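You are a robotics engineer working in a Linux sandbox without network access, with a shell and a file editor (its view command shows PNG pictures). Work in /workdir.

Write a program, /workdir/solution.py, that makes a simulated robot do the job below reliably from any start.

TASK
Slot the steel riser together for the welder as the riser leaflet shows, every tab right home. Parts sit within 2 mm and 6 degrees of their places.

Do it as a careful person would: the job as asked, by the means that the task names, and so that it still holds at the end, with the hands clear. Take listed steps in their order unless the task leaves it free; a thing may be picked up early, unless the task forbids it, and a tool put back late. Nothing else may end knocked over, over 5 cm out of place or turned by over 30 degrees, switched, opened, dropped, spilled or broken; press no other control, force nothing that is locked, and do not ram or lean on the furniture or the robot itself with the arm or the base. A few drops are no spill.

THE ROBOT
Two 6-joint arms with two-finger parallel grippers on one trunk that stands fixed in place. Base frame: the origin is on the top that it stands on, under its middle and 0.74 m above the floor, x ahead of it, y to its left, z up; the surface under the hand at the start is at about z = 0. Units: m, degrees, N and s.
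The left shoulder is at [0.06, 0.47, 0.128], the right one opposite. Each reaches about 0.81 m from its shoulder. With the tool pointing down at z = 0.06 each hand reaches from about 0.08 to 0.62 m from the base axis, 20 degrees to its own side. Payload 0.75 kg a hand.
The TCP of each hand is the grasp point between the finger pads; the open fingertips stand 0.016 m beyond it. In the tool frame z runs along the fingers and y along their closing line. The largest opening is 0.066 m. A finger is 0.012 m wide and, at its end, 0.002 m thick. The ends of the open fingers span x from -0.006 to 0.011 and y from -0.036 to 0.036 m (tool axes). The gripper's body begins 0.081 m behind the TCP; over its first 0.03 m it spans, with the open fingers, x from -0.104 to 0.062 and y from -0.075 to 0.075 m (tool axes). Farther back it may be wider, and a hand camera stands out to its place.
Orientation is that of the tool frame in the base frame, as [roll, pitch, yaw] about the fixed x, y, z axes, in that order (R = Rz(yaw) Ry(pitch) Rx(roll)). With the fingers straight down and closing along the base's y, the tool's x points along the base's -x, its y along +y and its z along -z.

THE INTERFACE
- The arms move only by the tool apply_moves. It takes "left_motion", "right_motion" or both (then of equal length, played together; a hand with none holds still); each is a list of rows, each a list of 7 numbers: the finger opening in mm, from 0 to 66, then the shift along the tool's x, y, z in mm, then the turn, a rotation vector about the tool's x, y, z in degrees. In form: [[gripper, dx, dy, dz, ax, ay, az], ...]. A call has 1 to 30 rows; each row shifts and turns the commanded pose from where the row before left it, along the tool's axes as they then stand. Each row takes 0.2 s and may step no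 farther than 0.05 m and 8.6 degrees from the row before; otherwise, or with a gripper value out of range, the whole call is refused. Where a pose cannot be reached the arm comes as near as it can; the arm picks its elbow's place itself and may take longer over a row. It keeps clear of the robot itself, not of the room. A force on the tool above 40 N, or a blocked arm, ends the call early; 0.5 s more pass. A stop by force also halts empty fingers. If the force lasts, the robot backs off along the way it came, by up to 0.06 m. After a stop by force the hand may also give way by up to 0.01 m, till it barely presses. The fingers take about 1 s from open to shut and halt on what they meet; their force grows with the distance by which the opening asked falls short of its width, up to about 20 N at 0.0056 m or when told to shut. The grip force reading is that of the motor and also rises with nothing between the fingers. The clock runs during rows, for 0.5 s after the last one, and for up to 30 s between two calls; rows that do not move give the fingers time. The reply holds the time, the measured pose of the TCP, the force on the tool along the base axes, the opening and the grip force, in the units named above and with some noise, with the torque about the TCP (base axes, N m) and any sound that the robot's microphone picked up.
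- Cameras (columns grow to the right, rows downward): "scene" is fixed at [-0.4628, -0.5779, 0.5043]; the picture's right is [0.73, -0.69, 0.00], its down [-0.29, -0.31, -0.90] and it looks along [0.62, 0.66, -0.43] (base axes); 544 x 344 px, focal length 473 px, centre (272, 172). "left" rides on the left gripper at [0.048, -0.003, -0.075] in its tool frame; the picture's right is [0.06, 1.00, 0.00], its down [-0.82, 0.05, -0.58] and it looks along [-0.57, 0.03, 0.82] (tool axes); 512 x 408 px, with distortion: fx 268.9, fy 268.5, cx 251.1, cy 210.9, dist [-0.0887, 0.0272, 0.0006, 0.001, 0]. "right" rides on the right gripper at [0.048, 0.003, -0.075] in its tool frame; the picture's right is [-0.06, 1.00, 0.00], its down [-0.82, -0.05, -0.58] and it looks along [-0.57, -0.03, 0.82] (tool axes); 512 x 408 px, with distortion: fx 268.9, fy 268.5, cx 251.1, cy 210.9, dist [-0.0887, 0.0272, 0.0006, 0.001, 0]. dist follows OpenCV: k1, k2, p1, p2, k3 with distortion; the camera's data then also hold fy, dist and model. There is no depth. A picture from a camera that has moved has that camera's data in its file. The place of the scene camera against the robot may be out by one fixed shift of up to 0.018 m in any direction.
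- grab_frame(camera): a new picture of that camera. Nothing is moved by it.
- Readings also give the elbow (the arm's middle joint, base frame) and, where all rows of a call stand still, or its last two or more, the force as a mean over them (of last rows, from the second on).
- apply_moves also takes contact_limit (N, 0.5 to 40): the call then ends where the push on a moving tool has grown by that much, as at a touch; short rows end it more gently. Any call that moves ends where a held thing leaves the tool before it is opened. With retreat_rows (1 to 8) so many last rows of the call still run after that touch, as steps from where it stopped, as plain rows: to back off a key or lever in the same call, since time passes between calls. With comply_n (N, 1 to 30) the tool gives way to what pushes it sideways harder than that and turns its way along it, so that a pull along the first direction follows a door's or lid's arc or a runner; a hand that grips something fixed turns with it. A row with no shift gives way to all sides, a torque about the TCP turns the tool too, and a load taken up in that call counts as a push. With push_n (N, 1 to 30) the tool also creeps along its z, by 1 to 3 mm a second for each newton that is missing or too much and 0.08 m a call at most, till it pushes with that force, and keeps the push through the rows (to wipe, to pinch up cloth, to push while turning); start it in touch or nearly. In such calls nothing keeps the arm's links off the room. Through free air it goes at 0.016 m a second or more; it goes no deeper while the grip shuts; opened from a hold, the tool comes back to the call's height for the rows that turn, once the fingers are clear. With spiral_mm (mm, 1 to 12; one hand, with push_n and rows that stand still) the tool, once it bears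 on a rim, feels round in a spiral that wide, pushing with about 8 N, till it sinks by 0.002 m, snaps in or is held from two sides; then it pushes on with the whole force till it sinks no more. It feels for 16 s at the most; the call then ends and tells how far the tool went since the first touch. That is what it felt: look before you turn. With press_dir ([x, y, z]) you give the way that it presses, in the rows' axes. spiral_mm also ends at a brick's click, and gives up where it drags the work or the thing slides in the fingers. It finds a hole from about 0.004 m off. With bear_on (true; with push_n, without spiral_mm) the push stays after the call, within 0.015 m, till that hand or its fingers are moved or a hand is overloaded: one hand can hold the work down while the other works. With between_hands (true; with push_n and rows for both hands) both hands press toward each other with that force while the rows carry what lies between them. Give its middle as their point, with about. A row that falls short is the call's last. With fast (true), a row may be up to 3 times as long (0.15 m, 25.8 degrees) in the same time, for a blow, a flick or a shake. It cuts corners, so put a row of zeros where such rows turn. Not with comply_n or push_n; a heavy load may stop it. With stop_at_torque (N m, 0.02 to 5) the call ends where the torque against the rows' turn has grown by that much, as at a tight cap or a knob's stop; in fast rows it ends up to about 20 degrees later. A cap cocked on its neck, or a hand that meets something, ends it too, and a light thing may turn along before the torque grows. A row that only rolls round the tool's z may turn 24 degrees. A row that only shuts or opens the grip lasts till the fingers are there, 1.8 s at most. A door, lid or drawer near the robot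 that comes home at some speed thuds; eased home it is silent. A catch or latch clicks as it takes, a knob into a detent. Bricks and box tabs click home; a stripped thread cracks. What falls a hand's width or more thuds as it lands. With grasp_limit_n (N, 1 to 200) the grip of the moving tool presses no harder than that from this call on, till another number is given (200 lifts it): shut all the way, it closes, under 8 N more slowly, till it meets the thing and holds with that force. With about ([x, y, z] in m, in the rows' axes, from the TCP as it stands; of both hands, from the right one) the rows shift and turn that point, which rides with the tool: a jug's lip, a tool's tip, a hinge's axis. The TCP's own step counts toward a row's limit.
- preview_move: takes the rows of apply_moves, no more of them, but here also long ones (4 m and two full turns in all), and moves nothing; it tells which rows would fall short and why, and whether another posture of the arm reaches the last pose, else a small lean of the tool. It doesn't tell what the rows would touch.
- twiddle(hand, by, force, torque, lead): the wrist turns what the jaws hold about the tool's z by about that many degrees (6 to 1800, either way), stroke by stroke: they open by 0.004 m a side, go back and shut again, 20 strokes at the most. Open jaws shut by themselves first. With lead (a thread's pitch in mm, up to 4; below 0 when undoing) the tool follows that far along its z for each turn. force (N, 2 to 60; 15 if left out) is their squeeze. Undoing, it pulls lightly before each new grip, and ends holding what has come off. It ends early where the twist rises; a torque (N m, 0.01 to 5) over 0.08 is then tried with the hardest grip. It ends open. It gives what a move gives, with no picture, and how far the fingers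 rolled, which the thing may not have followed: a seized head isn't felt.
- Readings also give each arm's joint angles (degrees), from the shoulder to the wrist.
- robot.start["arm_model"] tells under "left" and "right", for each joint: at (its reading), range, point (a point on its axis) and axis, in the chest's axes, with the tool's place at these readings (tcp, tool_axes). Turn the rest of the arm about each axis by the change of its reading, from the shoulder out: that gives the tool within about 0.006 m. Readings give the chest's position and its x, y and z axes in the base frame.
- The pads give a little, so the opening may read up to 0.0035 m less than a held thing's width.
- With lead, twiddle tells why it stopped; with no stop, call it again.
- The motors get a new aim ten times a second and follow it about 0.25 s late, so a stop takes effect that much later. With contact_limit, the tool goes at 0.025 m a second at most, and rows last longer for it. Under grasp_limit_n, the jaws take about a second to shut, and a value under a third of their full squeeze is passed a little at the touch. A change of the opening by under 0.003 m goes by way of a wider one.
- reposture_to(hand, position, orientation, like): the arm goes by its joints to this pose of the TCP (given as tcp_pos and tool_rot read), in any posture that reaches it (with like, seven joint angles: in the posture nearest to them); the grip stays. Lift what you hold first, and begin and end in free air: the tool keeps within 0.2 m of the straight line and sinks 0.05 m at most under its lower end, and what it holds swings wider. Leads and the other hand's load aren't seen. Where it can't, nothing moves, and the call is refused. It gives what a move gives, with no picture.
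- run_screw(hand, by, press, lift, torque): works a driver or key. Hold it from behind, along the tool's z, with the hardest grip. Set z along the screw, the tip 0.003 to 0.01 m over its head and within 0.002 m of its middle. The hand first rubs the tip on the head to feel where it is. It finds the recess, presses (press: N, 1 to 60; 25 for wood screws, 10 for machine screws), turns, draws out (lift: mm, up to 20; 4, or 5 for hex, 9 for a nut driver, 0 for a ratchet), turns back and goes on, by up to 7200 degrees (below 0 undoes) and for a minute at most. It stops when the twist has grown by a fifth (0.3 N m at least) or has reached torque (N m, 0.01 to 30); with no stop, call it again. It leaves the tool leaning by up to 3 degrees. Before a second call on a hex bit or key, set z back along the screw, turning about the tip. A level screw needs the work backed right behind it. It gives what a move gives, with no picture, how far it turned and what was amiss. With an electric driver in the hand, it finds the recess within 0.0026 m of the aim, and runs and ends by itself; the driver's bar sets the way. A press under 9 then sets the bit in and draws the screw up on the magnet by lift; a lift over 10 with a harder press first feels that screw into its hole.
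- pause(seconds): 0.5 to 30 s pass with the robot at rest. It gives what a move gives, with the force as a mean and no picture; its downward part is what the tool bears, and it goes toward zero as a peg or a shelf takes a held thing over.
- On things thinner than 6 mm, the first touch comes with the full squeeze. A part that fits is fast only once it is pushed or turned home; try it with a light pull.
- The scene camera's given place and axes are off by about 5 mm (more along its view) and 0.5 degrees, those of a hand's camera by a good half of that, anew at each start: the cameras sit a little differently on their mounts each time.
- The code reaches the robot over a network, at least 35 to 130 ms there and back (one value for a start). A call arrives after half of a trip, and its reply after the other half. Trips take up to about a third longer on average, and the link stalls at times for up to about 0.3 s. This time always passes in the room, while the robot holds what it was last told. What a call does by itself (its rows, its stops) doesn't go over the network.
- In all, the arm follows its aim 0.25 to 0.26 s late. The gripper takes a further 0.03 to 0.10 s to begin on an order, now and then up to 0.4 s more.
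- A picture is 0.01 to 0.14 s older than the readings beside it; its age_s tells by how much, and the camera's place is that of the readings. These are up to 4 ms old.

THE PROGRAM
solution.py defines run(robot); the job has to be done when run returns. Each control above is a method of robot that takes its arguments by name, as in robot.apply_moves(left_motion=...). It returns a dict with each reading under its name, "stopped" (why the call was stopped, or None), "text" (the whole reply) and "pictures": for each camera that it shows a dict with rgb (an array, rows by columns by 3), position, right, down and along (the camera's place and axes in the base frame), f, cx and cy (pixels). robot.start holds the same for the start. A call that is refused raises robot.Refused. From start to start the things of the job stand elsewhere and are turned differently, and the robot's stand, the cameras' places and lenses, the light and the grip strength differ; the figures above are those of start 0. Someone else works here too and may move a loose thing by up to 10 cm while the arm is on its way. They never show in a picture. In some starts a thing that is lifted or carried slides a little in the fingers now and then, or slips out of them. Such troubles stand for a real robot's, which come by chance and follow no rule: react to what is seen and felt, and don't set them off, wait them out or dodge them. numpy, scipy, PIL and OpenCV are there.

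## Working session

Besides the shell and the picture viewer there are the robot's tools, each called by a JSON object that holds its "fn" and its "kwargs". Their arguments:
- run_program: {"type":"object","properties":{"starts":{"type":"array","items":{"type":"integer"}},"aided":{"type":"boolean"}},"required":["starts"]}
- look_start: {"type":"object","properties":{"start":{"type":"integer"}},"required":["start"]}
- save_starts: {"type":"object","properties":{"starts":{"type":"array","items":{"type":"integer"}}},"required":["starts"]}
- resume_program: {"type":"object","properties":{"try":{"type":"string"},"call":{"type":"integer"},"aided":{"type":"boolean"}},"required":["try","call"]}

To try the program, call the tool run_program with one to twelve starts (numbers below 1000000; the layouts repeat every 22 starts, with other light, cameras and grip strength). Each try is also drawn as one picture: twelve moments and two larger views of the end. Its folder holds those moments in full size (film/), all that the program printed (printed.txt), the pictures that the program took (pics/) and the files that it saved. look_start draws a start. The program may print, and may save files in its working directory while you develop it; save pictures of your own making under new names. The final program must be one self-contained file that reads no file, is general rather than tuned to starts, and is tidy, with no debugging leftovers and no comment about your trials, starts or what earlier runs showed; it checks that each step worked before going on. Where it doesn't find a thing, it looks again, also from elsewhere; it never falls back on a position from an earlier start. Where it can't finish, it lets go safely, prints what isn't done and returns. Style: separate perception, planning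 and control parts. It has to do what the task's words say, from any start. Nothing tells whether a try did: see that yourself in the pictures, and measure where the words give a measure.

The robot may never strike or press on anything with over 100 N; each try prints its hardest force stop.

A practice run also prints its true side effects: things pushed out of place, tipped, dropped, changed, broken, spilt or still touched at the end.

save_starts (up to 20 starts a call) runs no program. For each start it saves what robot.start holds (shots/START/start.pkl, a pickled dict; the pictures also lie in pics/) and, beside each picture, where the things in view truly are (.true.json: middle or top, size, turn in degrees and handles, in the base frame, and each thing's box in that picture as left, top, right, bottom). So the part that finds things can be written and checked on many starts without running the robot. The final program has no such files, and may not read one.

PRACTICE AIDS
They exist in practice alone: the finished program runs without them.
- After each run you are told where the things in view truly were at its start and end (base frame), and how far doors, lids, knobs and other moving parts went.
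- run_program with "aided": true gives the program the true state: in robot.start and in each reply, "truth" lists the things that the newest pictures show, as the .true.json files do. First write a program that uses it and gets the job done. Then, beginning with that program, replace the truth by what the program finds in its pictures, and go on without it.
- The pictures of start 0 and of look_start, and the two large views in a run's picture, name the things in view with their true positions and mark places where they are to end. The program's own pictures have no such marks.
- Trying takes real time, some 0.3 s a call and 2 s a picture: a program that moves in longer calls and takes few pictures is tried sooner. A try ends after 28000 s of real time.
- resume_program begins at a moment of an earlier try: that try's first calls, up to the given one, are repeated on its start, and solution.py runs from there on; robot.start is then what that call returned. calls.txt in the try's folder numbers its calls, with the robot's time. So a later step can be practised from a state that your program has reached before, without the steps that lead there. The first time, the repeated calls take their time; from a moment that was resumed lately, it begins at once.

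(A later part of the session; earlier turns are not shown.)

```bash
cd /workdir && ls runs/050_start202/pics | grep png | tr '\n' ' ' | cut -c1-2500; echo; sed -n 150,216p runs/050_start202/calls.txt | awk '{printf "%s:%s:%s ", $1,$2,substr($4,1,1)}'
```

```text
000_left.png 000_right.png 000_scene.png 005_left.png 007_left.png 010_left.png 012_left.png 015_left.png 018_left.png 020_left.png 023_left.png 025_left.png 027_left.png 031_right.png 033_right.png 036_right.png 038_right.png 041_right.png 043_right.png 046_right.png 048_right.png 051_right.png 053_right.png 062_left.png 068_left.png 083_left.png 084_right.png 086_left.png 087_right.png 094_left.png 095_right.png 107_left.png 108_right.png 116_left.png 117_right.png 122_right.png 127_right.png 143_right.png 144_left.png 147_right.png 148_left.png 152_right.png 153_left.png 161_right.png 162_left.png 173_right.png 174_left.png 182_right.png 183_left.png 186_right.png 191_right.png 209_right.png 210_left.png 213_right.png 214_left.png 221_right.png 222_left.png 236_right.png 237_left.png 245_right.png 246_left.png 248_right.png 252_right.png 279_right.png 281_right.png 284_right.png 286_right.png 290_right.png 292_right.png 294_right.png 296_right.png 300_left.png 303_right.png 305_right.png 309_left.png 311_left.png 314_right.png 316_right.png 322_left.png 324_left.png 326_left.png 328_left.png 330_left.png 333_right.png 335_right.png 337_right.png 340_right.png 342_right.png 346_left.png 348_left.png 350_left.png 352_left.png 354_left.png 357_right.png 359_right.png 361_right.png 363_right.png 365_right.png 368_right.png 376_right.png 378_right.png 380_right.png 382_right.png 

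150:204.0:g 151:204.1:g 152:206.0:a 153:207.2:a 154:208.1:a 155:208.9:a 156:209.8:a 157:210.9:a 158:211.0:g 159:211.1:g 160:215.4:a 161:215.6:g 162:216.9:a 163:217.8:a 164:218.6:a 165:219.5:a 166:219.6:g 167:220.9:a 168:221.8:a 169:222.6:a 170:223.5:a 171:224.4:a 172:225.2:a 173:226.1:a 174:227.3:a 175:228.2:a 176:229.0:a 177:229.9:a 178:230.8:a 179:234.4:a 180:238.2:a 181:248.6:a 182:248.8:g 183:248.9:g 184:251.0:a 185:251.9:a 186:252.0:g 187:252.2:g 188:254.0:a 189:254.9:a 190:255.7:a 191:256.6:a 192:257.4:a 193:258.3:a 194:258.4:g 195:258.6:g 196:260.8:a 197:261.7:a 198:262.5:a 199:263.4:a 200:264.2:a 201:265.1:a 202:265.9:a 203:266.8:a 204:267.7:a 205:268.5:a 206:269.4:a 207:270.2:a 208:270.4:g 209:270.5:g 210:272.4:a 211:273.7:a 212:274.6:a 213:275.5:a 214:276.4:a 215:277.4:a 216:277.5:g 
```

```bash
cd /workdir && cat src/i_job.py
```

```text
# ======================================================================================
# Control: the job.
# ======================================================================================

# A look is a place (x, distance from the middle toward the arm's own side), a yaw toward the middle and a pitch;
# then, if not the usual ones, the camera's distance and the degrees by which the place is off its axis.
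FIRST_LOOKS = ((140, 40, 90, 10, 330, 5), (140, 80, 50, 0, 330, 5), (100, 0, 110, -10, 330, 5), (200, 120, 70, 10, 330, 5))
SURVEY_LOOKS = ((150, 250, 90, 5), (230, 160, 20, 0), (230, 310, 20, 0), (60, 290, 90, 5), (40, 160, 110, 0))
SECOND_LOOKS = ((130, 60, 60, -5), (130, 230, 20, -10), (270, 220, 70, 0), (170, 330, -20, 0), (20, 210, 150, -10))
# Looks without their place: at the bare sole plate, at where something was last seen (two rounds), at the finished work.
CALIBRATION_LOOKS = ((90, 5, 200, 5), (90, -25, 220, 10), (30, 0, 210, 15), (150, 0, 210, 15))
NEAR_LOOKS = (((90, 0), (20, -5), (150, -5), (-30, 10)), ((55, -20), (120, -20), (0, 15), (90, 20)))
LAST_LOOKS = ((65, -35, 280, 8), (115, -35, 280, 8))
# The middles of the patches in which the bench is searched closely.
PATCHES = np.array([(x, side * y, 0.0) for y in (70, 210, 340) for x in (250, 130, 10) for side in (1, -1)])
# Where a hand waits (x, distance from the middle, height, yaw toward the middle).
RESTS = ((170, 260, 230, 90), (230, 360, 250, 30), (110, 300, 300, 160), (250, 420, 330, 0))
# How many steps in a row may pass without another part going home.
PATIENCE = 14


class Job:
    def __init__(self, robot):
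        self.link = Link(robot)
        self.arms = self.link.arms
        self.bench = Bench()
        self.planner = Planner(self.bench, self.arms)
        self.calibration = Calibration([arm.model for arm in self.arms])
        self.surveyed = self.inspected = False
        self.doubted = []  # the kinds whose parts seemed out of reach and were looked for afresh

    # Getting about

    def reach(self, arm, goal):
        """Go to a pose if there is a way."""
        arm.drift = np.eye(4)
        route = self.planner.route(arm, goal)
        if route is not None:
            arm.follow(route)
        return route is not None

    def rests(self, arm):
        poses = [hand_pose((x, y * arm.sign, z), -yaw * arm.sign) for x, y, z, yaw in RESTS]
        return [(at, q) for at, q in zip(poses, map(arm.joints_for, poses)) if q is not None]

    def park(self, *arms):
        for arm in arms:
            any(self.reach(arm, at) for at, _ in self.rests(arm))

    def go(self, arm, goal, then=()):
        """Go to a pose, with the other arm making way for it and for the poses that are to follow."""
        other, room = self.planner.other(arm), self.planner.hands(arm, [goal, *then], OPEN)
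        if self.planner.keeps_off(other, other.q, room, 15) and self.reach(arm, goal):
            return
        for at, q in self.rests(other):
            if self.planner.keeps_off(other, q, room, 25) and self.planner.route(arm, goal, [q]) and self.reach(other, at) and self.reach(arm, goal):
                return
        self.planner.setbacks.append((arm, arm.joints_for(goal)))
        raise Trouble(f"the {arm.side} hand has no way to its goal")

    def slide(self, arm, goal):
        """Go straight to a pose nearby."""
        joints = self.planner.line(arm, arm.q, goal)
        if joints is None:
            raise Trouble(f"the {arm.side} arm cannot reach far enough")
        arm.follow(joints, True)

    def withdraw(self, arm):
        """Lift the held part clear, or draw the empty fingers back."""
        if arm.held is None:
            arm.creep(arm.tool @ shift(0, 0, -18), 6)
            self.slide(arm, arm.tool @ shift(0, 0, -30))
        else:
            arm.creep(shift(0, 0, 15) @ arm.tool, 5)
            self.slide(arm, shift(0, 0, self.planner.hover_height(arm, arm.tool)) @ arm.tool)

    # Finding things

    def turn_to(self, arm, x, y, yaw, pitch, distance=290, below=12):
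        """Aim a hand's camera at a place on the bench, with the fingers out of its way, if it can get there."""
        arm.opening = OPEN
        return self.reach(arm, aimed(arm, np.array([x, y * arm.sign, 0]), -yaw * arm.sign, pitch, distance, below))

    @staticmethod
    def looks_at(arm, point, sides):
        return [(point[0], point[1] * arm.sign, *side) for side in sides]

    def views_from(self, arm, looks):
        for look in looks:
            if self.turn_to(arm, *look):
                yield arm.picture()

    def calibrate(self, arm, view):
        """Improve the arms' models by a view of the sole plate; whether the view shows that plate."""
        if self.bench.sole is None and not self.bench.find_sole(view):
            return False
        earlier = sum(record[0] is arm.model for record in self.calibration.records)
        fit = register(view, [self.bench.sole], [], (75, 24, 15, 9)[min(earlier, 3)])
        share, count = fit.agreement()
        if share < 0.45 or count < 100:
            return False
        self.calibration.add(arm.model, arm.q, inv(self.bench.sole.pose) @ view.pose, fit.doubt(view))
        self.calibration.solve(self.bench.sole)
        return True

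    def survey(self):
        """Calibrate both arms on the sole plate, and find everything on the bench."""
        for arm in self.arms:
            arm.unfold()
            self.park(arm)
        shots = []
        for arm in self.arms:
            first = next((view for view in self.views_from(arm, FIRST_LOOKS) if self.calibrate(arm, view)), None)
            if first is None:
                raise Impasse(f"the {arm.side} hand's camera does not find the sole plate")
            shots.append((arm, arm.q, first))
            for view in self.views_from(arm, self.looks_at(arm, self.bench.sole.pose[:3, 3], CALIBRATION_LOOKS)):
                self.calibrate(arm, view)
            for view in self.views_from(arm, SURVEY_LOOKS):
                self.calibrate(arm, view)
                shots.append((arm, arm.q, view))
            self.park(arm)
        for arm, q, view in shots:
            view.pose = arm.model.camera(q)[0]
        self.bench.take_stock([view for _, _, view in shots])
        self.surveyed = True

    def tour(self, looks):
        """Views from some looks for each arm, as far as the free hands can get there."""
        views = []
        for arm, own in zip(self.arms, looks):
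            if own and arm.held is None:
                self.park(self.planner.other(arm))
                views += self.views_from(arm, own)
        return views

    def round_at(self, centre, sides):
        return centre, [self.looks_at(arm, centre, sides) * int(arm.sign * centre[1] > -100) for arm in self.arms]

    def rounds(self):
        """The rounds of a search: where things were last seen, then all over the bench, the second time patch by patch."""
        wide = [(None, [looks] * 2) for looks in (SECOND_LOOKS, SURVEY_LOOKS)]
        for centre, looks in [self.round_at(patch, NEAR_LOOKS[0]) for patch in PATCHES] if self.bench.searches else wide:
            while self.bench.leads:
                lead = self.bench.leads.pop()
                yield from (self.round_at(lead, sides) for sides in NEAR_LOOKS)
            yield centre, looks

    def search(self):
        """Look for all that is missing."""
        for centre, looks in self.rounds():
            views = [] if self.bench.complete() else self.tour(looks)
            if views:
                self.bench.take_stock(views, centre)
        self.bench.astray.clear()
        self.bench.searches += 1

    def look(self, arms, base, part, hints=()):
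        """Measure a part and what holds it, and the hands against them."""
        views, bodies = [arm.picture() for arm in arms], self.bench.bodies()
        pads = None if arms[0].held is None else inv(arms[0].grip) @ PADS
        before = [body.pose for body in bodies]
        for body, share in zip((base, part), self.bench.examine(views, base, part, pads, hints)):
            if share < 0.4:
                set_poses(bodies, before)
                raise Astray(body)
        for arm, view in zip(arms, views):
            arm.seen_from(view)

    def inspect(self):
        """Look the work over twice with both hands, and count as lost any part that is amiss both times."""
        findings = []
        for side in LAST_LOOKS:
            arms = [arm for arm in self.arms if self.turn_to(arm, *self.looks_at(arm, self.bench.sole.pose[:3, 3], [side])[0])]
            findings.append(self.bench.amiss([arm.picture() for arm in arms]) if arms else [])
        for part in findings[0]:
            if part in findings[1]:
                self.bench.lose(part)
        self.inspected = self.bench.next_kind() is None

    # Moving parts

    def pick(self, plan):
        arm, part, grasp = plan.arm, plan.part, plan.grasp
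        part.pose = part.pose @ turn("z", plan.spin)
        tool = part.pose @ grasp.tool
        arm.opening = grasp.opening
        self.planner.setbacks.append((arm, arm.joints_for(tool)))  # till the part is in hand
        self.go(arm, tool @ shift(0, 0, -Planner.LOOK_BACK), [tool, shift(0, 0, 50) @ tool])
        for back, *pace in ((grasp.stand_off(part.kind) + 10, 12, 1.5), (0, 5, 0.8, 4.5)):
            self.look([arm], part.base or part, part, [part.pose] * (part.base is self.bench.sole))
            arm.creep(part.pose @ grasp.tool @ shift(0, 0, -back), *pace)
        if np.hypot(*arm.miss(part.pose @ grasp.tool)[:2]) > 3.5:
            raise Astray(part)
        arm.take(part, grasp)
        self.planner.setbacks.pop()
        if part.kind.thin and 2.5 < lean(part.pose) < 12:
            self.straighten(arm)
        self.withdraw(arm)

    @staticmethod
    def straighten(arm):
        """Stand a held plate upright in its slot, where it would jam if it were drawn out askew."""
        foot = arm.held.pose @ shift(0, 0, -5)
        arm.creep(pose(foot[:3, 3]) @ turn("z", heading(foot)) @ shift(0, 0, 5) @ inv(arm.grip), 3, 0.9)

    def seated(self, plan):
        return self.bench.place_of(plan.part.kind, plan.base, plan.seat) @ turn("z", plan.turn)

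    def over_seat(self, plan, height, inward=0.0):
        """The tool pose that holds the part at some height over its seat."""
        at = self.seated(plan)
        aside = inward * unit(plan.base.pose[:3, 3] - at[:3, 3]) if plan.base is self.bench.sole else 0
        return pose(height * UP + aside) @ at @ inv(plan.arm.grip)

    def bring_over(self, plan):
        plan.arm.drift, kind = np.eye(4), plan.part.kind
        low = self.over_seat(plan, 0, kind.inward)
        self.go(plan.arm, shift(0, 0, self.planner.hover_height(plan.arm, low, kind.gates[0] + 22)) @ low, [low])

    def watch(self, plan, hints=()):
        """Measure the part against the work from both hands; how high it is over its seat."""
        self.look([plan.arm, self.planner.other(plan.arm)], plan.base, plan.part, hints)
        return self.bench.off_seat(plan.part, plan.base, plan.seat)[1]

    def lower(self, plan, height, feeling):
        """Lower the part to a height over its seat, if need be feeling for the way in; whether it got there."""
        arm, hints = plan.arm, [self.seated(plan)] * (height < 0)
        for _ in range(3):
            arm.sink(self.over_seat(plan, height), 2.6 if height < 0 else 3.0)
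            above = self.watch(plan, hints)
            arm.ease()
            if above < max(height + 4, 2.5):
                return True
            if min(abs(above - gate) for gate in plan.part.kind.gates) < 3:
                if not feeling:
                    break
                feeling = False
                arm.feel()
                self.watch(plan, hints)
        return False

    def insert(self, plan, feeling):
        """Bring the held part down into its seat, lining it up over each gate; whether it got home."""
        arm, kind = plan.arm, plan.part.kind
        arm.creep(self.over_seat(plan, kind.gates[0] + 14, kind.inward), 7, 2.5)
        self.watch(plan)
        for gate in kind.gates:
            if not self.lower(plan, gate + 3.5, feeling):
                return False
            for _ in range(2):
                aside, _, angle = arm.miss(self.over_seat(plan, 0))
                if aside > 1.3 or angle > 1.5:
                    arm.creep(self.over_seat(plan, gate + 3), 3, 0.7)
                    self.watch(plan)
        return self.lower(plan, -1.5, feeling)

    def let_go(self, plan):
        plan.part.base = None if plan.base is TABLE else plan.base
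        plan.arm.release()
        self.withdraw(plan.arm)

    def set_down(self, plan):
        """Lower the held part till the table bears it. A plate that is let go aslant has to be looked for again."""
        self.bring_over(plan)
        plan.arm.creep(self.over_seat(plan, 12), 7, 2.5)
        plan.arm.sink(self.over_seat(plan, 3))
        plan.arm.sink(self.over_seat(plan, -4), 2.0, 3.5)
        plan.arm.ease()
        self.let_go(plan)
        plan.part.pose = self.seated(plan)
        self.planner.used.append(plan.part.middle)
        if not plan.part.kind.round and abs(wrap(lean(plan.seat), 90)) > 5:
            self.bench.lose(plan.part)

    def place(self, plan):
        """Put the held part into its seat under the other hand's eye, and check that it stays home."""
        part, watcher = plan.part, self.planner.other(plan.arm)
        watcher.opening = OPEN
        self.bring_over(plan)
        posted = any(self.reach(watcher, post) for margin in (20, 10) for post in self.planner.posts(plan, margin)[:12])
        if not posted and plan.base is self.bench.sole:
            raise Trouble("the other hand finds no place to watch from")
        self.watch(plan)
        if not any(self.insert(plan, feeling) for feeling in (False, True)):
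            raise Trouble(f"the {part.name} does not go home")
        self.let_go(plan)
        self.watch(plan, [self.seated(plan)])
        if not self.bench.is_home(part, plan.base, plan.seat):
            raise Trouble(f"the {part.name} is not home")
        if plan.base is self.bench.sole:
            part.seat = plan.seat
            self.planner.forget()

    def carry_out(self, plan):
        if plan.arm.held is None:
            self.pick(plan)
        (self.set_down if plan.base is TABLE else self.place)(plan)

    # The course of the job

    def advance(self):
        """Take the next step that the job needs."""
        bench, kind = self.bench, self.bench.next_kind()
        if not self.surveyed:
            self.survey()
        elif not bench.complete() and bench.searches < (1 if bench.spare(kind) else 2):
            self.search()
        elif kind is None:
            self.inspect()
        elif not bench.spare(kind):
            raise Impasse(f"no {kind.name} is to be found")
        else:
            plan = self.planner.next_step(kind)
            if plan is not None:
                self.carry_out(plan)
            elif any(arm.held for arm in self.arms) or kind in self.doubted:
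                raise Impasse(f"no {kind.name} can be brought to its seat")
            else:
                self.doubted.append(kind)
                for part in bench.spare(kind):
                    bench.lose(part)

    def regroup(self, trouble):
        """After a step that failed: see what the hands still hold, learn from it, and take them clear."""
        self.link.act("pause", seconds=1.0)
        slipped = [arm for arm in self.arms if arm.let_slip()]
        if not slipped:
            self.planner.setbacks += [(arm, arm.q) for arm in self.arms]
            if isinstance(trouble, Astray) and all(arm.held is not trouble.body for arm in self.arms):
                self.bench.lose(trouble.body)
        for arm in slipped:
            self.bench.lose(arm.held)
            arm.held = None
        for arm in self.arms:
            arm.fumbles += 1
            with contextlib.suppress(Trouble):
                arm.ease()
                if arm.tool[2, 3] < Planner.CRUISE:
                    self.withdraw(arm)

    def attempt(self, step, *arguments):
        try:
            step(*arguments)
        except Trouble as trouble:
            self.regroup(trouble)

    def wind_up(self):
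        """Put down whatever is still held, take the hands clear, and tell what is not done."""
        for arm, planning in itertools.product(self.arms, (self.planner.to_rack, self.planner.lay_aside, self.planner.lay_aside)):
            plan = arm.held and planning(arm.held)
            if plan:
                self.attempt(self.carry_out, plan)
        for arm in self.arms:
            self.attempt(self.park, arm)
        undone = [kind.name for kind in LEAFLET_ORDER for _ in self.bench.empty_seats(kind)]
        print(f"Not fitted: {', '.join(undone)}." if undone else "All parts of the riser are home.")

    def run(self):
        most, idle = 0, 0
        try:
            while not self.inspected:
                self.attempt(self.advance)
                home = sum(part.seat is not None for part in self.bench.parts)
                most, idle = max(most, home), 0 if home > most else idle + 1
                if idle > PATIENCE:
                    raise Impasse("too many steps in a row have failed")
        except Impasse as impasse:
            print(f"Giving up: {impasse}.")
        finally:
            self.wind_up()


def run(robot):
    Job(robot).run()
```

```bash
cd /workdir && cat > sheet.py <<'E'
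import sys,cv2,numpy as np
run=sys.argv[1]; names=sys.argv[2].split(',')
ims=[]
for n in names:
    im=cv2.imread(f'runs/{run}/pics/{n}.png'); im=cv2.resize(im,(512,408)); cv2.putText(im,n,(5,18),0,0.6,(0,255,255),2); ims.append(im)
while len(ims)%3: ims.append(np.zeros_like(ims[0]))
cv2.imwrite('v/a.png',np.vstack([np.hstack(ims[i:i+3]) for i in range(0,len(ims),3)]))
E
python3 sheet.py 050_start202 248_right,252_right,279_right,281_right,284_right,286_right,292_right,305_right,314_right
```

```text
(no output)
```

View /workdir/v/a.png

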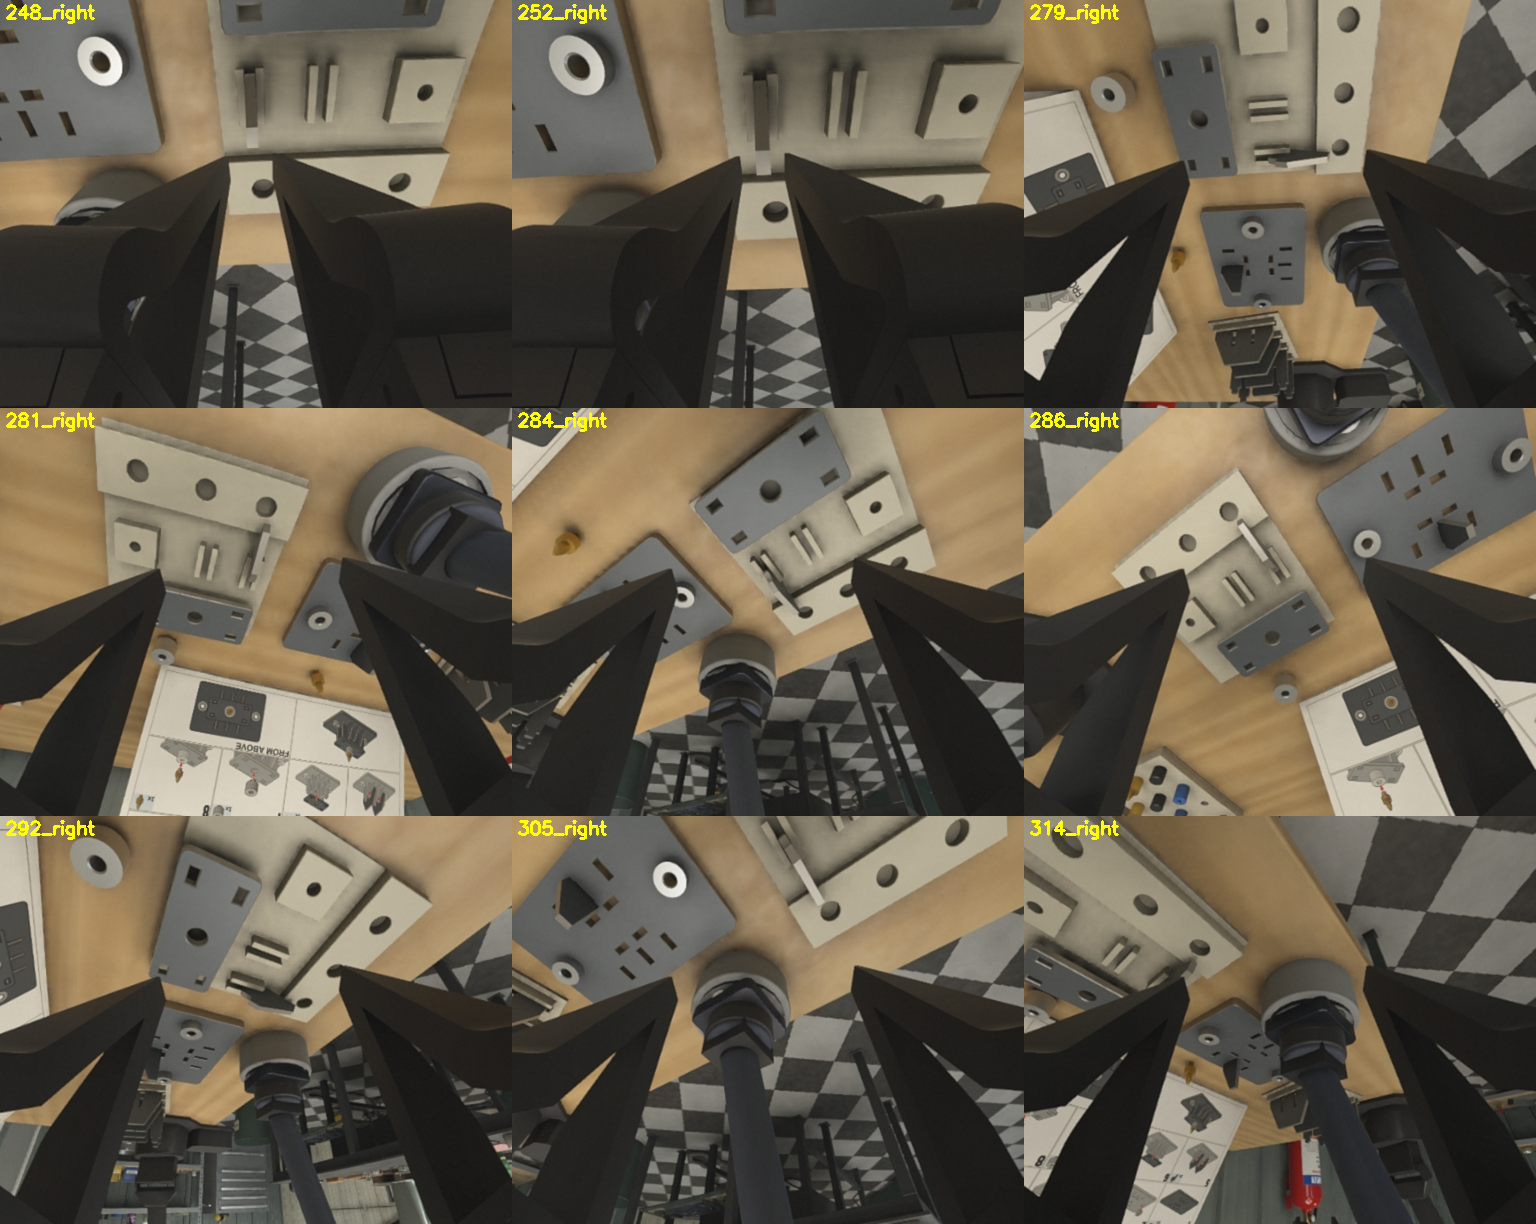

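```bash
cd /workdir && cat src/*.py exlib4.py > solution.py && cat src/g_planning.py && cat src/c_parts.py
```

```text
# ======================================================================================
# Planning: hand poses and ways between them that keep clear of everything.
# ======================================================================================

DOWN = turn("y", 180)


def hand_pose(position, yaw=0.0, pitch=0.0):
    """A tool pose with the fingers down. At yaw 0 its camera looks ahead; negative pitch lifts its gaze."""
    return pose(position) @ turn("z", yaw) @ turn("y", pitch) @ DOWN


def aimed(arm, target, yaw, pitch, distance, below=12.0):
    """A tool pose whose camera has a target at a distance, so many degrees to the clear side of its axis."""
    tool, seat = hand_pose((0, 0, 0), yaw, pitch), arm.model.seat
    spot = seat[:3, 3] + distance * (turn("y", below) @ seat)[:3, 2]
    return pose(target - apply(tool, spot)) @ tool


@dataclasses.dataclass
class Grasp:
    tool: np.ndarray  # in the part's frame
    width: float  # of the part between the pads
    opening: float  # of the fingers as they come and go
    price: float

    def stand_off(self, kind):
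        """How far back the hand has to be for its fingertips to be short of the part."""
        x, _, z = apply(inv(self.tool), kind.skin).T
        return FINGERTIP - z[np.abs(x - PAD_MIDDLE) < 20].min()


def grasps(kind, tilts):
    """The usual grasps, tilted about the closing line. The fingers stop short of what the part rests on.

    Where room is scarce, they may come with less play.
    """
    plays = (10 if kind.thin else 12, 0), (4.5, 10)
    for (play, price), (x, z), tilt, spin in itertools.product(plays, kind.grips, tilts, kind.spins):
        room = kind.depth if abs(tilt) < 90 else kind.height - z - 1.5
        depth = kind.depth if abs(tilt) == 90 else (room - PAD_HALF_WIDTH * np.sin(abs(tilt) * DEG)) / abs(np.cos(tilt * DEG))
        tool = shift(x, 0, z) @ turn("z", spin) @ turn("y", tilt) @ DOWN @ shift(-PAD_MIDDLE, 0, depth - FINGERTIP)
        price += abs(tilt) / 4 + np.hypot(*np.subtract((x, z), kind.grips[0])) / 2
        yield Grasp(tool, kind.width, min(kind.width + play, OPEN), price)


def pinches(kind, places, tilts):
    """Grasps from the side of a part that has tipped over. The fingers' lowest corners go as deep as its kind asks."""
    for (k, (x, z, slope, width, opening)), side, tilt, spin, short in itertools.product(enumerate(places), (1, -1), tilts, (90, -90), (0, 1.5)):
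        corner = shift(x, 0, z) @ turn("y", slope) @ turn("z", spin) @ shift(side * (short - kind.past))
        tool = corner @ turn("y", side * tilt) @ shift(side * PAD_HALF_WIDTH * np.sign(90 - tilt)) @ DOWN @ shift(-PAD_MIDDLE, 0, -FINGERTIP)
        yield Grasp(tool, width, opening, 12 + 4 * k + 5 * short)


def cheapest(plans):
    return min(filter(None, plans), key=lambda plan: plan.price, default=None)


@dataclasses.dataclass
class Transfer:
    """How one part gets to one seat."""

    price: float
    arm: object
    part: Part
    base: Body  # the sole plate, a rack or the table
    seat: np.ndarray  # in the frame of the base
    grasp: Grasp
    spin: float  # the turn about its axis with which the part is reckoned to lie
    turn: float  # the turn about its axis with which it goes into the seat


class Planner:
    """Judges poses and routes by their clearance from what is on the bench and from the other arm."""

    CRUISE = 150.0
    LOOK_BACK = 65.0
    MARGINS = (26.0, 12.0)

    def __init__(self, bench, arms):
        self.bench, self.arms = bench, arms
        self.setbacks = []  # the arms and joint readings with which something went wrong
        self.used = []  # the places on the table where a part has been put down

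    def forget(self):
        self.setbacks, self.used = [], []

    def other(self, arm):
        return next(one for one in self.arms if one is not arm)

    @staticmethod
    def arm_body(arm, q, opening):
        tool, points, _ = arm.layout(q)
        return Body(arm.side, Shape(*whole_hand(round(opening)).hulls, rod(*apply(inv(tool), points[[2, 4]]), 40)), tool, halo=10.0)

    def obstacles(self, arm, but=(), other_at=None):
        other = self.other(arm)
        arm_poses = [other.q] if other_at is None else other_at
        return self.bench.scenery([arm.held, *but]) + [self.arm_body(other, q, other.gape) for q in arm_poses]

    @staticmethod
    def clearance(arm, q, obstacles, opening=None, enough=15.0):
        """The least distance, up to what is enough, from hand and forearm to obstacles and table.

        The hand is taken as it is, with its load, unless an opening is given for it. Only the fingers come close to
        the table, and at the ends of the bench, where other people's things stand, the rest stays well above it.
        """
        tool, joints, _ = arm.layout(q)
        points = hand_skin(round(arm.gape if opening is None else opening))
        if arm.held is not None and opening is None:
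            points = np.concatenate([points, apply(arm.grip, arm.held.kind.skin)])
        behind, points = points[:, 2] < -58, apply(tool, points)
        least = min(enough, 3 * points[:, 2].min(), (points[behind, 2] - 45 * (np.abs(points[behind, 1]) > 400)).min() / 2)
        radii = np.append(np.zeros(len(points)), np.full(8, 40.0))
        points = np.concatenate([points, np.linspace(joints[2], joints[4], 8)])
        for body in obstacles:
            local = apply(inv(body.pose), points)
            low, high = body.shape.bounds
            reach = radii[:, None] + body.halo + least
            near = np.all((local > low - reach) & (local < high + reach), axis=1)
            for hull in body.shape.hulls if near.any() else ():
                least = min(least, (hull.distances(local[near]) - radii[near]).min() - body.halo)
        return least

    @staticmethod
    def line(arm, q, end):
        """Joint readings along the straight line from where q puts the tool to another pose."""
        start, joints = arm.layout(q)[0], []
        distance, angle = gap(start, end)
        count = int(max(distance / 28, angle / 7)) + 1
        for share in np.arange(1, count + 1) / count:
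            q = arm.joints_for(blend(start, end, share), q)
            if q is None:
                return None
            joints.append(q)
        return joints

    @staticmethod
    def swing(arm, q, end, pace):
        """Joint readings evenly between two postures."""
        ways = [arm.layout(q + share * (end - q))[0] for share in np.linspace(0, 1, 7)]
        distance, angle = np.sum([gap(a, b) for a, b in zip(ways, ways[1:])], axis=0)
        count = int(max(distance / pace, angle / 7.6)) + 1
        return [q + (end - q) * (k + 1) / count for k in range(count)]

    def route(self, arm, goal, other_at=None):
        """Joint readings from the arm's place to a goal: direct, or up, across and down; None if there is no way."""
        end, start = arm.joints_for(goal), arm.tool
        if end is None:
            return None
        obstacles = self.obstacles(arm, other_at=other_at)
        ends = [(at, self.clearance(arm, q, obstacles, enough=self.MARGINS[0])) for at, q in ((start, arm.q), (goal, end))]
        if ends[1][1] < 0:
            return None
        hang = 0 if arm.held is None else arm.held.kind.height
        hub = hand_pose((190, arm.sign * 230, 220), -90 * arm.sign)
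        ways = [([], None, [])]
        for height, middle in itertools.product(self.CRUISE + hang + np.array([-40, 0, 60]), (None, hub)):
            ways.append(([shift(0, 0, max(height - start[2, 3], 0)) @ start], middle, [shift(0, 0, max(height - goal[2, 3], 0)) @ goal]))

        @functools.cache
        def joints_of(k):
            return self.way(arm, *ways[k], end, goal)

        def roomy(q, margin):
            """Only near its ends may a route keep less than the margin."""
            tool = arm.layout(q)[0]
            needed = min(margin, *(room + margin / 120 * max(gap(tool, at)[0] - 25, 0) for at, room in ends))
            return self.clearance(arm, q, obstacles, enough=margin) >= needed - 2

        for margin, k in itertools.product(self.MARGINS, range(len(ways))):
            if joints_of(k) and all(roomy(q, margin) for q in joints_of(k)[:-1]):
                return joints_of(k)
        return None

    def way(self, arm, up, middle, down, end, goal):
        """Joint readings straight up, across and straight down, with a short rest at the corners."""
        pace = 45.0 if arm.held is None else 32.0
        joints = self.line(arm, arm.q, up[0]) if up else []
        over = arm.joints_for(down[0]) if down else end
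        if joints is None or over is None:
            return None
        stops, joints = [over], joints + joints[-1:]
        if middle is not None:
            at_hub = arm.joints_for(middle)
            stops = [np.append(at_hub[:5], q[5]) for q in (arm.q, over)] + stops
        for stop in stops:
            joints += self.swing(arm, joints[-1] if joints else arm.q, stop, pace)
        descent = self.line(arm, over, goal) if down else []
        return None if descent is None else joints + [over] * len(down) + descent

    def hands(self, arm, tools, opening):
        """The room that an arm takes in some poses."""
        return [self.arm_body(arm, q, opening) for q in map(arm.joints_for, tools) if q is not None]

    def keeps_off(self, arm, q, bodies, margin):
        return q is not None and self.clearance(arm, q, bodies, enough=margin) >= margin

    def bad_luck(self, arm, q):
        return sum(one is arm and then is not None and np.abs(q - then).max() < 18 * DEG for one, then in self.setbacks)

    def stances(self, arm, kind, at, grasp, obstacles):
        """The turns with which the hand can be on a part in some pose: price, turn and joint readings of each."""
        found = []
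        for yaw in kind.turns:
            tool = at @ turn("z", yaw) @ grasp.tool
            q = arm.joints_for(tool) if tool[2, 2] < -0.45 and abs(tool[2, 1]) < (0.13 if kind.round else 0.8) else None
            away = [] if q is None else [arm.joints_for(far, q) for far in (tool @ shift(0, 0, -self.LOOK_BACK), shift(0, 0, 45) @ tool)]
            if q is None or any(one is None for one in away):
                continue
            room = [self.clearance(arm, one, obstacles, grasp.opening, 10) for one in (q, *away)]
            if room[0] > 0.5 and min(room[1:]) > 4:
                stretch = np.linalg.norm(np.subtract(*arm.layout(q)[1][[1, 4]]))
                near_limit = np.maximum(12 - np.minimum(q - arm.chain.limits[:, 0], arm.chain.limits[:, 1] - q) / DEG, 0).sum()
                folded = max(q[2] / DEG - 145, 0) + max(15 - abs(q[4]) / DEG, 0)
                price = 30 - sum(room) + max(stretch - 480, 0) / 25 + near_limit / 3 + folded + abs(q[5]) / DEG / 60
                found.append((price + 15 * self.bad_luck(arm, q), yaw, q))
        return found

    def holds(self, part, at=None, anyhow=False):
        """The ways to hold a part, as it is or once it has been put down in some pose: for fitting it, or anyhow.

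        Each is an arm, a grasp, and a function that gives the stances from which the part is taken.
        """
        for arm in self.arms:
            if arm.held is part and at is None:
                return [(arm, dataclasses.replace(arm.grasp, tool=inv(arm.grip), price=0.0), lambda: [(0.0, 0, None)])]
        kind, at = part.kind, part.pose if at is None else at
        steep = (-48, 48, -90, 90, -135, 135, 180) if anyhow else (-48, 48, -60, 60)
        choice = list(grasps(kind, (0, -20, 20) + steep * kind.round))
        if lean(at) > 20 and anyhow:
            choice += pinches(kind, kind.pinches, (90,) + (50, 40, 125) * kind.thin)
        elif lean(at) > 20 and kind.thin:
            choice += pinches(kind, kind.pinches[:1], (50, 40))
        return [(arm, grasp, functools.cache(functools.partial(self.stances, arm, kind, at, grasp, self.obstacles(arm, [part], []))))
                for grasp, arm in itertools.product(choice, self.arms)]

    def transfer(self, part, base, seat, holds=None):
        """The easiest way to bring a part to a seat with one grasp, or None."""
        kind, best = part.kind, Transfer(np.inf, None, part, base, seat, None, 0, 0)
        for arm, grasp, picks in holds or self.holds(part):
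            if best.price < 2 * grasp.price or not picks():
                continue
            places = self.stances(arm, kind, self.bench.place_of(kind, base, seat), grasp, self.obstacles(arm, [part], []))
            options = [(first + second + grasp.price + (0 if start is None else abs(end[5] - start[5]) / DEG / 90), spin, yaw, start, end)
                       for (first, spin, start), (second, yaw, end) in itertools.product(picks(), places)]
            for price, spin, yaw, *postures in sorted(options, key=lambda option: option[0]):
                if price < best.price:
                    price += sum(arm.cramp(q, grasp.opening, self.LOOK_BACK) for q in postures if q is not None)
                    best = Transfer(price, arm, part, base, seat, grasp, spin, yaw) if price < best.price else best
        return best if best.arm else None

    def next_step(self, kind):
        """What to do next with a kind's parts: bring one to its seat, or else to where it can be gripped afresh."""
        spare, seats = self.bench.spare(kind), self.bench.empty_seats(kind)
        for arm in self.arms:
            if arm.held is not None:
                onward = [self.transfer(arm.held, self.bench.sole, seat) for seat in seats if arm.held in spare and arm.fumbles < 2]
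                return cheapest(onward) or (self.shunt(arm.held) if arm.fumbles < 4 else None) or self.lay_aside(arm.held)
        parts = [part for part in spare if part.base is self.bench.sole] or spare
        table = [[self.transfer(part, self.bench.sole, seat) for seat in seats] for part in parts]
        prices = np.array([[1e3 if plan is None else plan.price for plan in row] for row in table]).reshape(len(parts), len(seats))
        direct = cheapest(table[i][j] for i, j in zip(*linear_sum_assignment(prices)))
        if direct and direct.price < 45:
            return direct
        return cheapest([direct, *map(self.shunt, parts)]) or cheapest(map(self.lay_aside, parts))

    def free_spots(self, part):
        """Places on the table with room for a part, roomiest and handiest first. It is picked up only for a fresh place."""
        places = np.array([(x, side * y, 0.0) for x in range(-20, 290, 15) for y in range(110, 380, 15) for side in (-1, 1)])
        room = np.min([hull.distances(apply(inv(body.pose), places + 3 * UP)) for body in self.bench.scenery([part]) for hull in body.shape.hulls], axis=0)
        room -= np.linalg.norm(np.subtract(*part.shape.bounds)) / 2
        for place in () if any(arm.held is part for arm in self.arms) else self.used:
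            room = np.minimum(room, np.linalg.norm(places - place, axis=1) - 40)
        merit = np.minimum(room, 35) + np.minimum(places[:, 0], 20) / 2 - np.abs(places[:, 1] - np.copysign(200, part.middle[1])) / 8
        poses = np.array([pose(place) for place in places[room > 8]]).reshape(-1, 4, 4)
        return best_apart(poses, merit[room > 8], np.zeros((1, 3)), 6, 60)

    def to_rack(self, part, holds=None):
        return cheapest(self.transfer(part, rack, slot, holds) for rack, slot in self.bench.empty_slots(part.kind))

    def shunt(self, part):
        """A transfer to a rack, or to a free spot on the table from which the part can go on, or None."""
        kind, holds = part.kind, self.holds(part, anyhow=True)
        plans = [self.to_rack(part, holds)]
        postures = kind.postures(0, 45) * (not kind.thin) + kind.postures(90, 40) + kind.postures(-90, 40) * (len(kind.turns) == 1)
        for spot in self.free_spots(part):
            if plans[0] or any(plan and plan.price < 75 for plan in plans):
                break
            for at in [spot @ posture for posture in postures]:
                first, then = self.transfer(part, TABLE, at, holds), self.holds(part, at)
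                second = first and (self.transfer(part, self.bench.sole, self.bench.empty_seats(kind)[0], then) or self.to_rack(part, then))
                plans.append(second and dataclasses.replace(first, price=first.price + second.price))
        return cheapest(plans)

    def lay_aside(self, part):
        """A transfer that puts a part down on a free spot as it is turned now, or None. A top plate on edge is laid over."""
        on_edge = part.kind is TOPS and abs(part.pose[2, 1]) > 0.7
        holds, resting = self.holds(part, anyhow=True), part.kind.at_rest(turn("x", 40) if on_edge else part.pose)
        seats = [spot @ turn("z", yaw) @ resting for spot in self.free_spots(part) for yaw in range(0, 360, 60)]
        return cheapest(self.transfer(part, TABLE, seat, holds) for seat in seats)

    def hover_height(self, arm, tool, least=20):
        """How far above a pose the hand with its load is clear of everything."""
        obstacles, reached = self.obstacles(arm, other_at=[]), 0
        for height in range(20, 120, 5):
            q = arm.joints_for(shift(0, 0, height) @ tool)
            reached = reached if q is None else height
            if q is not None and height >= least and self.clearance(arm, q, obstacles) > 11:
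                break
        return reached

    def posts(self, plan, margin):
        """Poses from which the other hand can watch a part go in, keeping a margin from the first; best first."""
        arm, watcher, kind = plan.arm, self.other(plan.arm), plan.part.kind
        seated = self.bench.place_of(kind, plan.base, plan.seat) @ turn("z", plan.turn)
        part = Part(kind, shift(0, 0, kind.gates[-1] + 3) @ seated)
        tool, grasp = part.pose @ plan.grasp.tool, plan.grasp
        stations = [shift(0, 0, height) @ seated @ grasp.tool for height in (0, 45, 90)] + [seated @ grasp.tool @ shift(0, 0, -self.LOOK_BACK)]
        hands = self.hands(arm, stations, grasp.opening)
        things = self.obstacles(watcher, [plan.part], [])
        feet = adjoint_points(box_corners(*np.transpose(kind.shape.bounds))[::2])

        def knowledge(eye, at, screens):
            view = eye.lens.imagined(at @ eye.model.seat)
            for screen in screens:
                view.screen_off(*screen)
            base = adjoint(inv(part.pose) @ plan.base.pose)
            of_part, of_base = (Sighting(view, body, [*things, part]).foreseen_doubt() for body in (part, plan.base))
            return np.linalg.inv(of_part + base @ of_base @ base.T)

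        own, found = knowledge(arm, tool, [(fingers(grasp.width), tool)]), []
        for yaw, pitch, distance in itertools.product(range(0, 360, 15), (-12, -28, -44), (185, 210, 240, 275, 315)):
            post = aimed(watcher, apply(part.pose, (0, 0, kind.height / 4)), yaw, pitch, distance, 9)
            q = watcher.joints_for(post)
            if self.keeps_off(watcher, q, hands, margin) and self.keeps_off(watcher, q, things, 20):
                doubt = np.linalg.inv(own + knowledge(watcher, post, [(fingers(OPEN), post), (whole_hand(grasp.width), tool)]))
                found.append((np.einsum("nij,jk,nik", feet, doubt, feet) * (1 + 2 * self.bad_luck(watcher, q)), post))
        return [post for _, post in sorted(found, key=lambda pair: pair[0])]


# ======================================================================================
# The kit, as drawn on the leaflet and measured on the parts. A part's origin is the middle
# of the face or shoulder that it sits on; flat parts stand in their own x-z plane.
# ======================================================================================


def plate(outline, holes=(), pieces=()):
    """A flat part; convex pieces may stand for it where clearance is reckoned."""
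    prism = Prism(outline, -3, 3, holes, turn("x", 90), 1.6)
    prism.hulls = [Hull([(x, y, z) for x, z in piece for y in (-3, 3)]) for piece in pieces] or prism.hulls
    return Shape(prism)


def tab(x, width):
    half = [(width / 2, 0), (width / 2, -9.2), (width / 2 - 1.3, -10.5)]
    return [(x - u, z) for u, z in half] + [(x + u, z) for u, z in half[::-1]]


def collar(bore, spigot, radius, height):
    return Shape(Turned([(bore, -spigot), (6.5, -spigot), (8, 1.5 - spigot), (8, 0), (radius, 0), (radius, height),
                         (bore + 1, height), (bore, height - 1)]))


SOLE = Shape(Prism(rounded(190, 128, 8), -12, 0, outline_step=4, holes=[
    *(rectangle(x, y, 15.3, 7.3) for x in (-13, 13) for y in (-17, 17)),
    *(rectangle(0, y, 7.3, 19.3) for y in (-36, 36)),
    *(rectangle(x, y, 7.3, 17.3) for x in (-30, 30) for y in (-38, 38)),
    *(circle(x, 0, 17.2) for x in (-74, 74))]))
SOLE_TOP = 12.0

BUSH = collar(5.1, 10, 13, 12)
BOSS = collar(4.9, 8, 15, 20)
PILOT = Shape(Turned([(0, -11), (3.4, -11), (4.5, -9.9), (4.5, 0), (9, 0), (9, 10), (5, 10), (5, 18.5), (1.3, 28), (0, 28)], step=1.2))
GUSSET = plate([(-15, 0), *tab(0, 18), (15, 0), (15, 12), (-4.5, 46), (-15, 46)])
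CHEEK = plate(mirrored([*tab(13, 14), (54, 0), (54, 60), (50, 60), (50, 67.5), (48.7, 69), (41.3, 69), (40, 67.5), (40, 60),
                        (36.1, 60), (33.6, 56), (33.6, 30), (26.4, 30), (26.4, 56), (23.9, 60)]), [circle(0, 32, 24)],
              [mirrored([(20, -10.5), (54, 0), (54, 60)]), rectangle(-45, 64.5, 10, 9), rectangle(45, 64.5, 10, 9)])
WEB = plate(mirrored([(10.9, 0), (13.4, 5), (13.4, 30.5), (20.6, 30.5), (20.6, 5), (23.1, 0), *tab(38, 16), (52, 0), (52, 14), (28, 60)]))
TOP = Shape(Prism(rounded(119.6, 55.6, 5.5), 0, 8, outline_step=2.5, bevel=1, holes=[
    circle(0, 0, 16.8), *(rectangle(x, y, 11.3, 7.1) for x in (-45, 45) for y in (-17.2, 17.2))]))

PLATE_RACK = Shape(block(0, 0, 170, 130, 0, 5), *(block(x + side, 0, 5, 110, 5, 16, step=7) for x in (-69, -23, 23, 69) for side in (-6.2, 6.2)))
BUSH_RACK = Shape(block(0, 0, 170, 190, 0, 5), block(0, -66, 170, 48, 5, 17, [circle(x, -66, 17.2, 16) for x in (-56, -4, 52)]),
                  block(52, 2, 40, 40, 5, 17, [circle(52, 2, 10, 12)]), *(block(x, 66, 8, 40, 5, 17, step=6) for x in (-38, 6)),
                  *(block(x + side, 2, 5, 36, 5, 16, step=6) for x in (-62, -16) for side in (-6.2, 6.2)))
LEAFLET = Shape(Prism(rectangle(0, 148, 420, 296), -3, 0, frame=turn("x", 63), step=10))


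@dataclasses.dataclass(eq=False)
class Kind:
    """One kind of part: its look, where it goes, and how to hold it."""

    name: str
    shape: Shape
    mass: float
    turns: tuple  # the turns about its z axis that leave it the same
    seats: list  # in the sole plate's frame
    gates: tuple  # the heights over its seat at which it has to enter something
    width: float  # across the pads
    grips: tuple  # points (x, z) between the pads, the usual one first
    depth: float  # how far the fingertips reach past such a point
    rolls: tuple  # the turns about its x axis with which it may lie or lean after a fall
    pinches: tuple  # where it can be taken once it has tipped over: x, z, slope of the closing line, width, finger opening
    past: float = 2.3  # how far the fingertips then reach past its middle
    pitches: tuple = ()  # the turns about its y axis with which it may lean
    rests_on: object = None  # the kind that locates it, if not the sole plate
    inward: float = 0.0  # how far toward the middle it keeps while it passes its neighbours

    def __post_init__(self):
        self.round, self.thin = len(self.turns) > 2, self.width < 10
        self.spins = (0,) if len(self.turns) > 1 else (0, 180)
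        self.height = self.shape.bounds[1][2]
        self.middle = self.grips[0][1] * UP if self.round else np.mean(self.shape.bounds, 0)
        self.skin = np.concatenate([hull.skin(8) for hull in self.shape.hulls])

    def at_rest(self, attitude):
        """Its pose on a level at the origin when it is turned as in some pose."""
        centred = pose(rotation=attitude[:3, :3]) @ shift(*-self.middle)
        lying = self.round and abs(attitude[2, 2]) < 0.01
        return shift(0, 0, self.width / 2 if lying else -apply(centred, self.skin)[:, 2].min()) @ centred

    def postures(self, tip, step=20, axis="x"):
        """Its poses on a level at the origin when it is tipped about one of its axes and turned in steps."""
        yaws = [0] if self.round and tip % 180 == 0 else range(0, 360, step)
        return [self.at_rest(turn("z", yaw) @ turn(axis, tip)) for yaw in yaws]


ANY_TURN = tuple(range(0, 360, 15))
ACROSS = turn("z", 90)
TOPPLED = (8, 30, 50, 70, 90, 114)

BUSHES = Kind("short bush", BUSH, 0.05, ANY_TURN, [shift(x) for x in (-74, 74)], gates=(10,),
              width=26, grips=((0, 9),), depth=7.3, rolls=(60, 90, 180), pinches=((0, 1, 90, 22, 32),), past=6.5)
GUSSETS = Kind("gusset", GUSSET, 0.06, (0,), [turn("z", yaw) @ shift(36) for yaw in (90, -90)], gates=(10.5,),
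               width=6, grips=((-6, 30),), depth=9, rolls=(*TOPPLED, *np.negative(TOPPLED)),
               pinches=((0, 10, 0, 30, 42), (-6, 17.75, 90, 56.5, 66), (0, -8, 0, 18, 28)))
CHEEKS = Kind("cheek plate", CHEEK, 0.28, (0, 180), [shift(0, y) for y in (-17, 17)], gates=(10.5,),
              width=6, grips=((0, 54), (-16, 54), (16, 54)), depth=6, rolls=TOPPLED,
              pinches=((0, 42, 0, 52.8, 56.2), (0, 51, 90, 18, 28)), inward=4.0)
WEBS = Kind("cross web", WEB, 0.22, (0, 180), [shift(x) @ ACROSS for x in (-30, 30)], gates=(60, 30, 10.5),
            width=6, grips=((-1.3, 55), (-13, 55), (13, 55), (-24, 55), (24, 55)), depth=6, rolls=TOPPLED,
            pinches=((0, 19, 0, 26.8, 30.2), (0, 30, 90, 60, 66)))
TOPS = Kind("top plate", TOP, 0.39, (0, 180), [shift(0, 0, 60)], gates=(9,),
            width=56, grips=((0, 4), (0, 9), *itertools.product((-13, 13, -26, 26, -42, 42), (4, 9))), depth=8, rolls=(0, 15, 35, 60, 82),
            pinches=tuple((x, 4, 90, 8, 16) for x in (0, -18, 18, -40, 40)), past=-16, pitches=(18, 40), rests_on=CHEEKS)
BOSSES = Kind("tall boss", BOSS, 0.11, ANY_TURN, [shift(0, 0, 68)], gates=(8,),
              width=30, grips=((0, 13),), depth=9, rolls=(45, 90, 180), pinches=((0, 6, 90, 28, 38),), past=6.5, rests_on=TOPS)
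PILOTS = Kind("brass pilot", PILOT, 0.035, ANY_TURN, [shift(0, 0, 88)], gates=(11,),
              width=18, grips=((0, 7.5),), depth=5.8, rolls=(90,), pinches=((0, 8.5, 90, 39, 49),), past=6.5, rests_on=BOSSES)

LEAFLET_ORDER = (BUSHES, GUSSETS, CHEEKS, WEBS, TOPS, BOSSES, PILOTS)
ROUND_KINDS = [kind for kind in LEAFLET_ORDER if kind.round]

RACKS = {
    "plate rack": (PLATE_RACK, [(kind, shift(x, 0, 16) @ ACROSS) for kind, x in ((CHEEKS, -69), (CHEEKS, -23), (WEBS, 23), (WEBS, 69))]),
    "bush rack": (BUSH_RACK, [(GUSSETS, shift(x, 2, 16) @ ACROSS) for x in (-62, -16)] + [(TOPS, shift(-16, 66, 17))])}

# ======================================================================================
# The hand, in the tool frame.
# ======================================================================================

OPEN = 66.0
FINGERTIP = 16.0
PAD_MIDDLE = 3.0
PAD_HALF_WIDTH = 6.0
PADS = shift(PAD_MIDDLE, 0, FINGERTIP - 6)
FINGER_SECTIONS = ((FINGERTIP, -2.5, 9, 0, 2.5), (0, -9.2, 12.8, 0, 10), (-40, -26, 25, 3, 27), (-60, -32, 32, 4, 31))


def box_corners(x, y, z):
    return np.array(list(itertools.product(x, y, z)), float)


@functools.lru_cache(None)
def fingers(opening):
    one = np.concatenate([box_corners((x0, x1), (opening / 2 + y0, opening / 2 + y1), (z,)) for z, x0, x1, y0, y1 in FINGER_SECTIONS])
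    return Shape(Hull(one), Hull(one * (1, -1, 1)))


@functools.lru_cache(None)
def whole_hand(opening):
    """Fingers, carriages, rail, camera, bracket and wrist."""
    boxes = [((-33, 33), (-opening / 2 - 34, opening / 2 + 34), (-81, -58)), ((-36, 38), (-75, 75), (-111, -81)),
             ((35, 64), (-24, 24), (-115, -68)), ((-104, -30), (-26, 26), (-160, -85)), ((-40, 40), (-40, 40), (-225, -111))]
    return Shape(fingers(opening), *(Hull(box_corners(*box)) for box in boxes))


@functools.lru_cache(None)
def hand_skin(opening):
    return np.concatenate([hull.skin(5 if k < 2 else 16) for k, hull in enumerate(whole_hand(opening).hulls)])
```

{"fn": "run_program", "kwargs": {"starts": [202], "aided": true}}

```text
start 202: the program ran to its end; ended at 801 s after 700 calls; force stops 0; side effects: none; picture: runs/051_start202/film.png
truly, at the start (base frame, m): cheek plate middle [0.14, 0.34, 0.045], turned 12.0 degrees; cross web middle [0.159, 0.25, 0.04], turned 12.0 degrees; tabbed gusset middle [0.102, -0.111, 0.034], turned 1.0 degrees; short bush middle [0.018, 0.219, 0.011], turned -52.0 degrees; cheek plate middle [0.149, 0.295, 0.045], turned 12.0 degrees; cross web middle [0.168, 0.205, 0.04], turned 12.0 degrees; tabbed gusset middle [0.103, -0.157, 0.034], turned 1.0 degrees; short bush middle [-0.001, -0.294, 0.011], turned 71.0 degrees; slotted top plate middle [0.167, -0.157, 0.021], turned -89.0 degrees; tall boss middle [0.24, -0.186, 0.014], turned -67.0 degrees; brass pilot middle [0.236, 0.027, 0.02], turned 151.0 degrees; riser leaflet middle [0.386, 0.017, 0.133], turned -92.0 degrees; slotted sole plate middle [0.13, 0.05, 0.006], turned -90.0 degrees; plate rack middle [0.154, 0.272, 0.008], turned -78.0 degrees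; bush rack middle [0.101, -0.174, 0.009], turned -89.0 degrees
truly, at the end (base frame, m): cheek plate middle [0.113, 0.05, 0.041], turned -90.0 degrees; cross web middle [0.13, 0.02, 0.036], turned 0.0 degrees; tabbed gusset middle [0.094, 0.05, 0.03], turned -180.0 degrees; short bush middle [0.13, 0.124, 0.013], turned -32.0 degrees; cheek plate middle [0.147, 0.05, 0.041], turned -90.0 degrees; cross web middle [0.13, 0.08, 0.036], turned 0.0 degrees; tabbed gusset middle [0.166, 0.05, 0.03], turned 0.0 degrees; short bush middle [0.13, -0.024, 0.013], turned 32.0 degrees; slotted top plate middle [0.13, 0.05, 0.076], turned -90.0 degrees; tall boss middle [0.13, 0.05, 0.086], turned -50.0 degrees; brass pilot middle [0.13, 0.05, 0.109], turned 137.0 degrees; plate rack middle [0.153, 0.274, 0.008], turned -78.0 degrees; bush rack middle [0.101, -0.174, 0.009], turned -89.0 degrees; slotted sole plate middle [0.13, 0.05, 0.006], turned -90.0 degrees; brass locating pin middle [0.274, -0.492, 0.03], turned -90.0 degrees; black rest button middle [0.328, -0.492, 0.023], turned -90.0 degrees
All parts of the riser are home.
```

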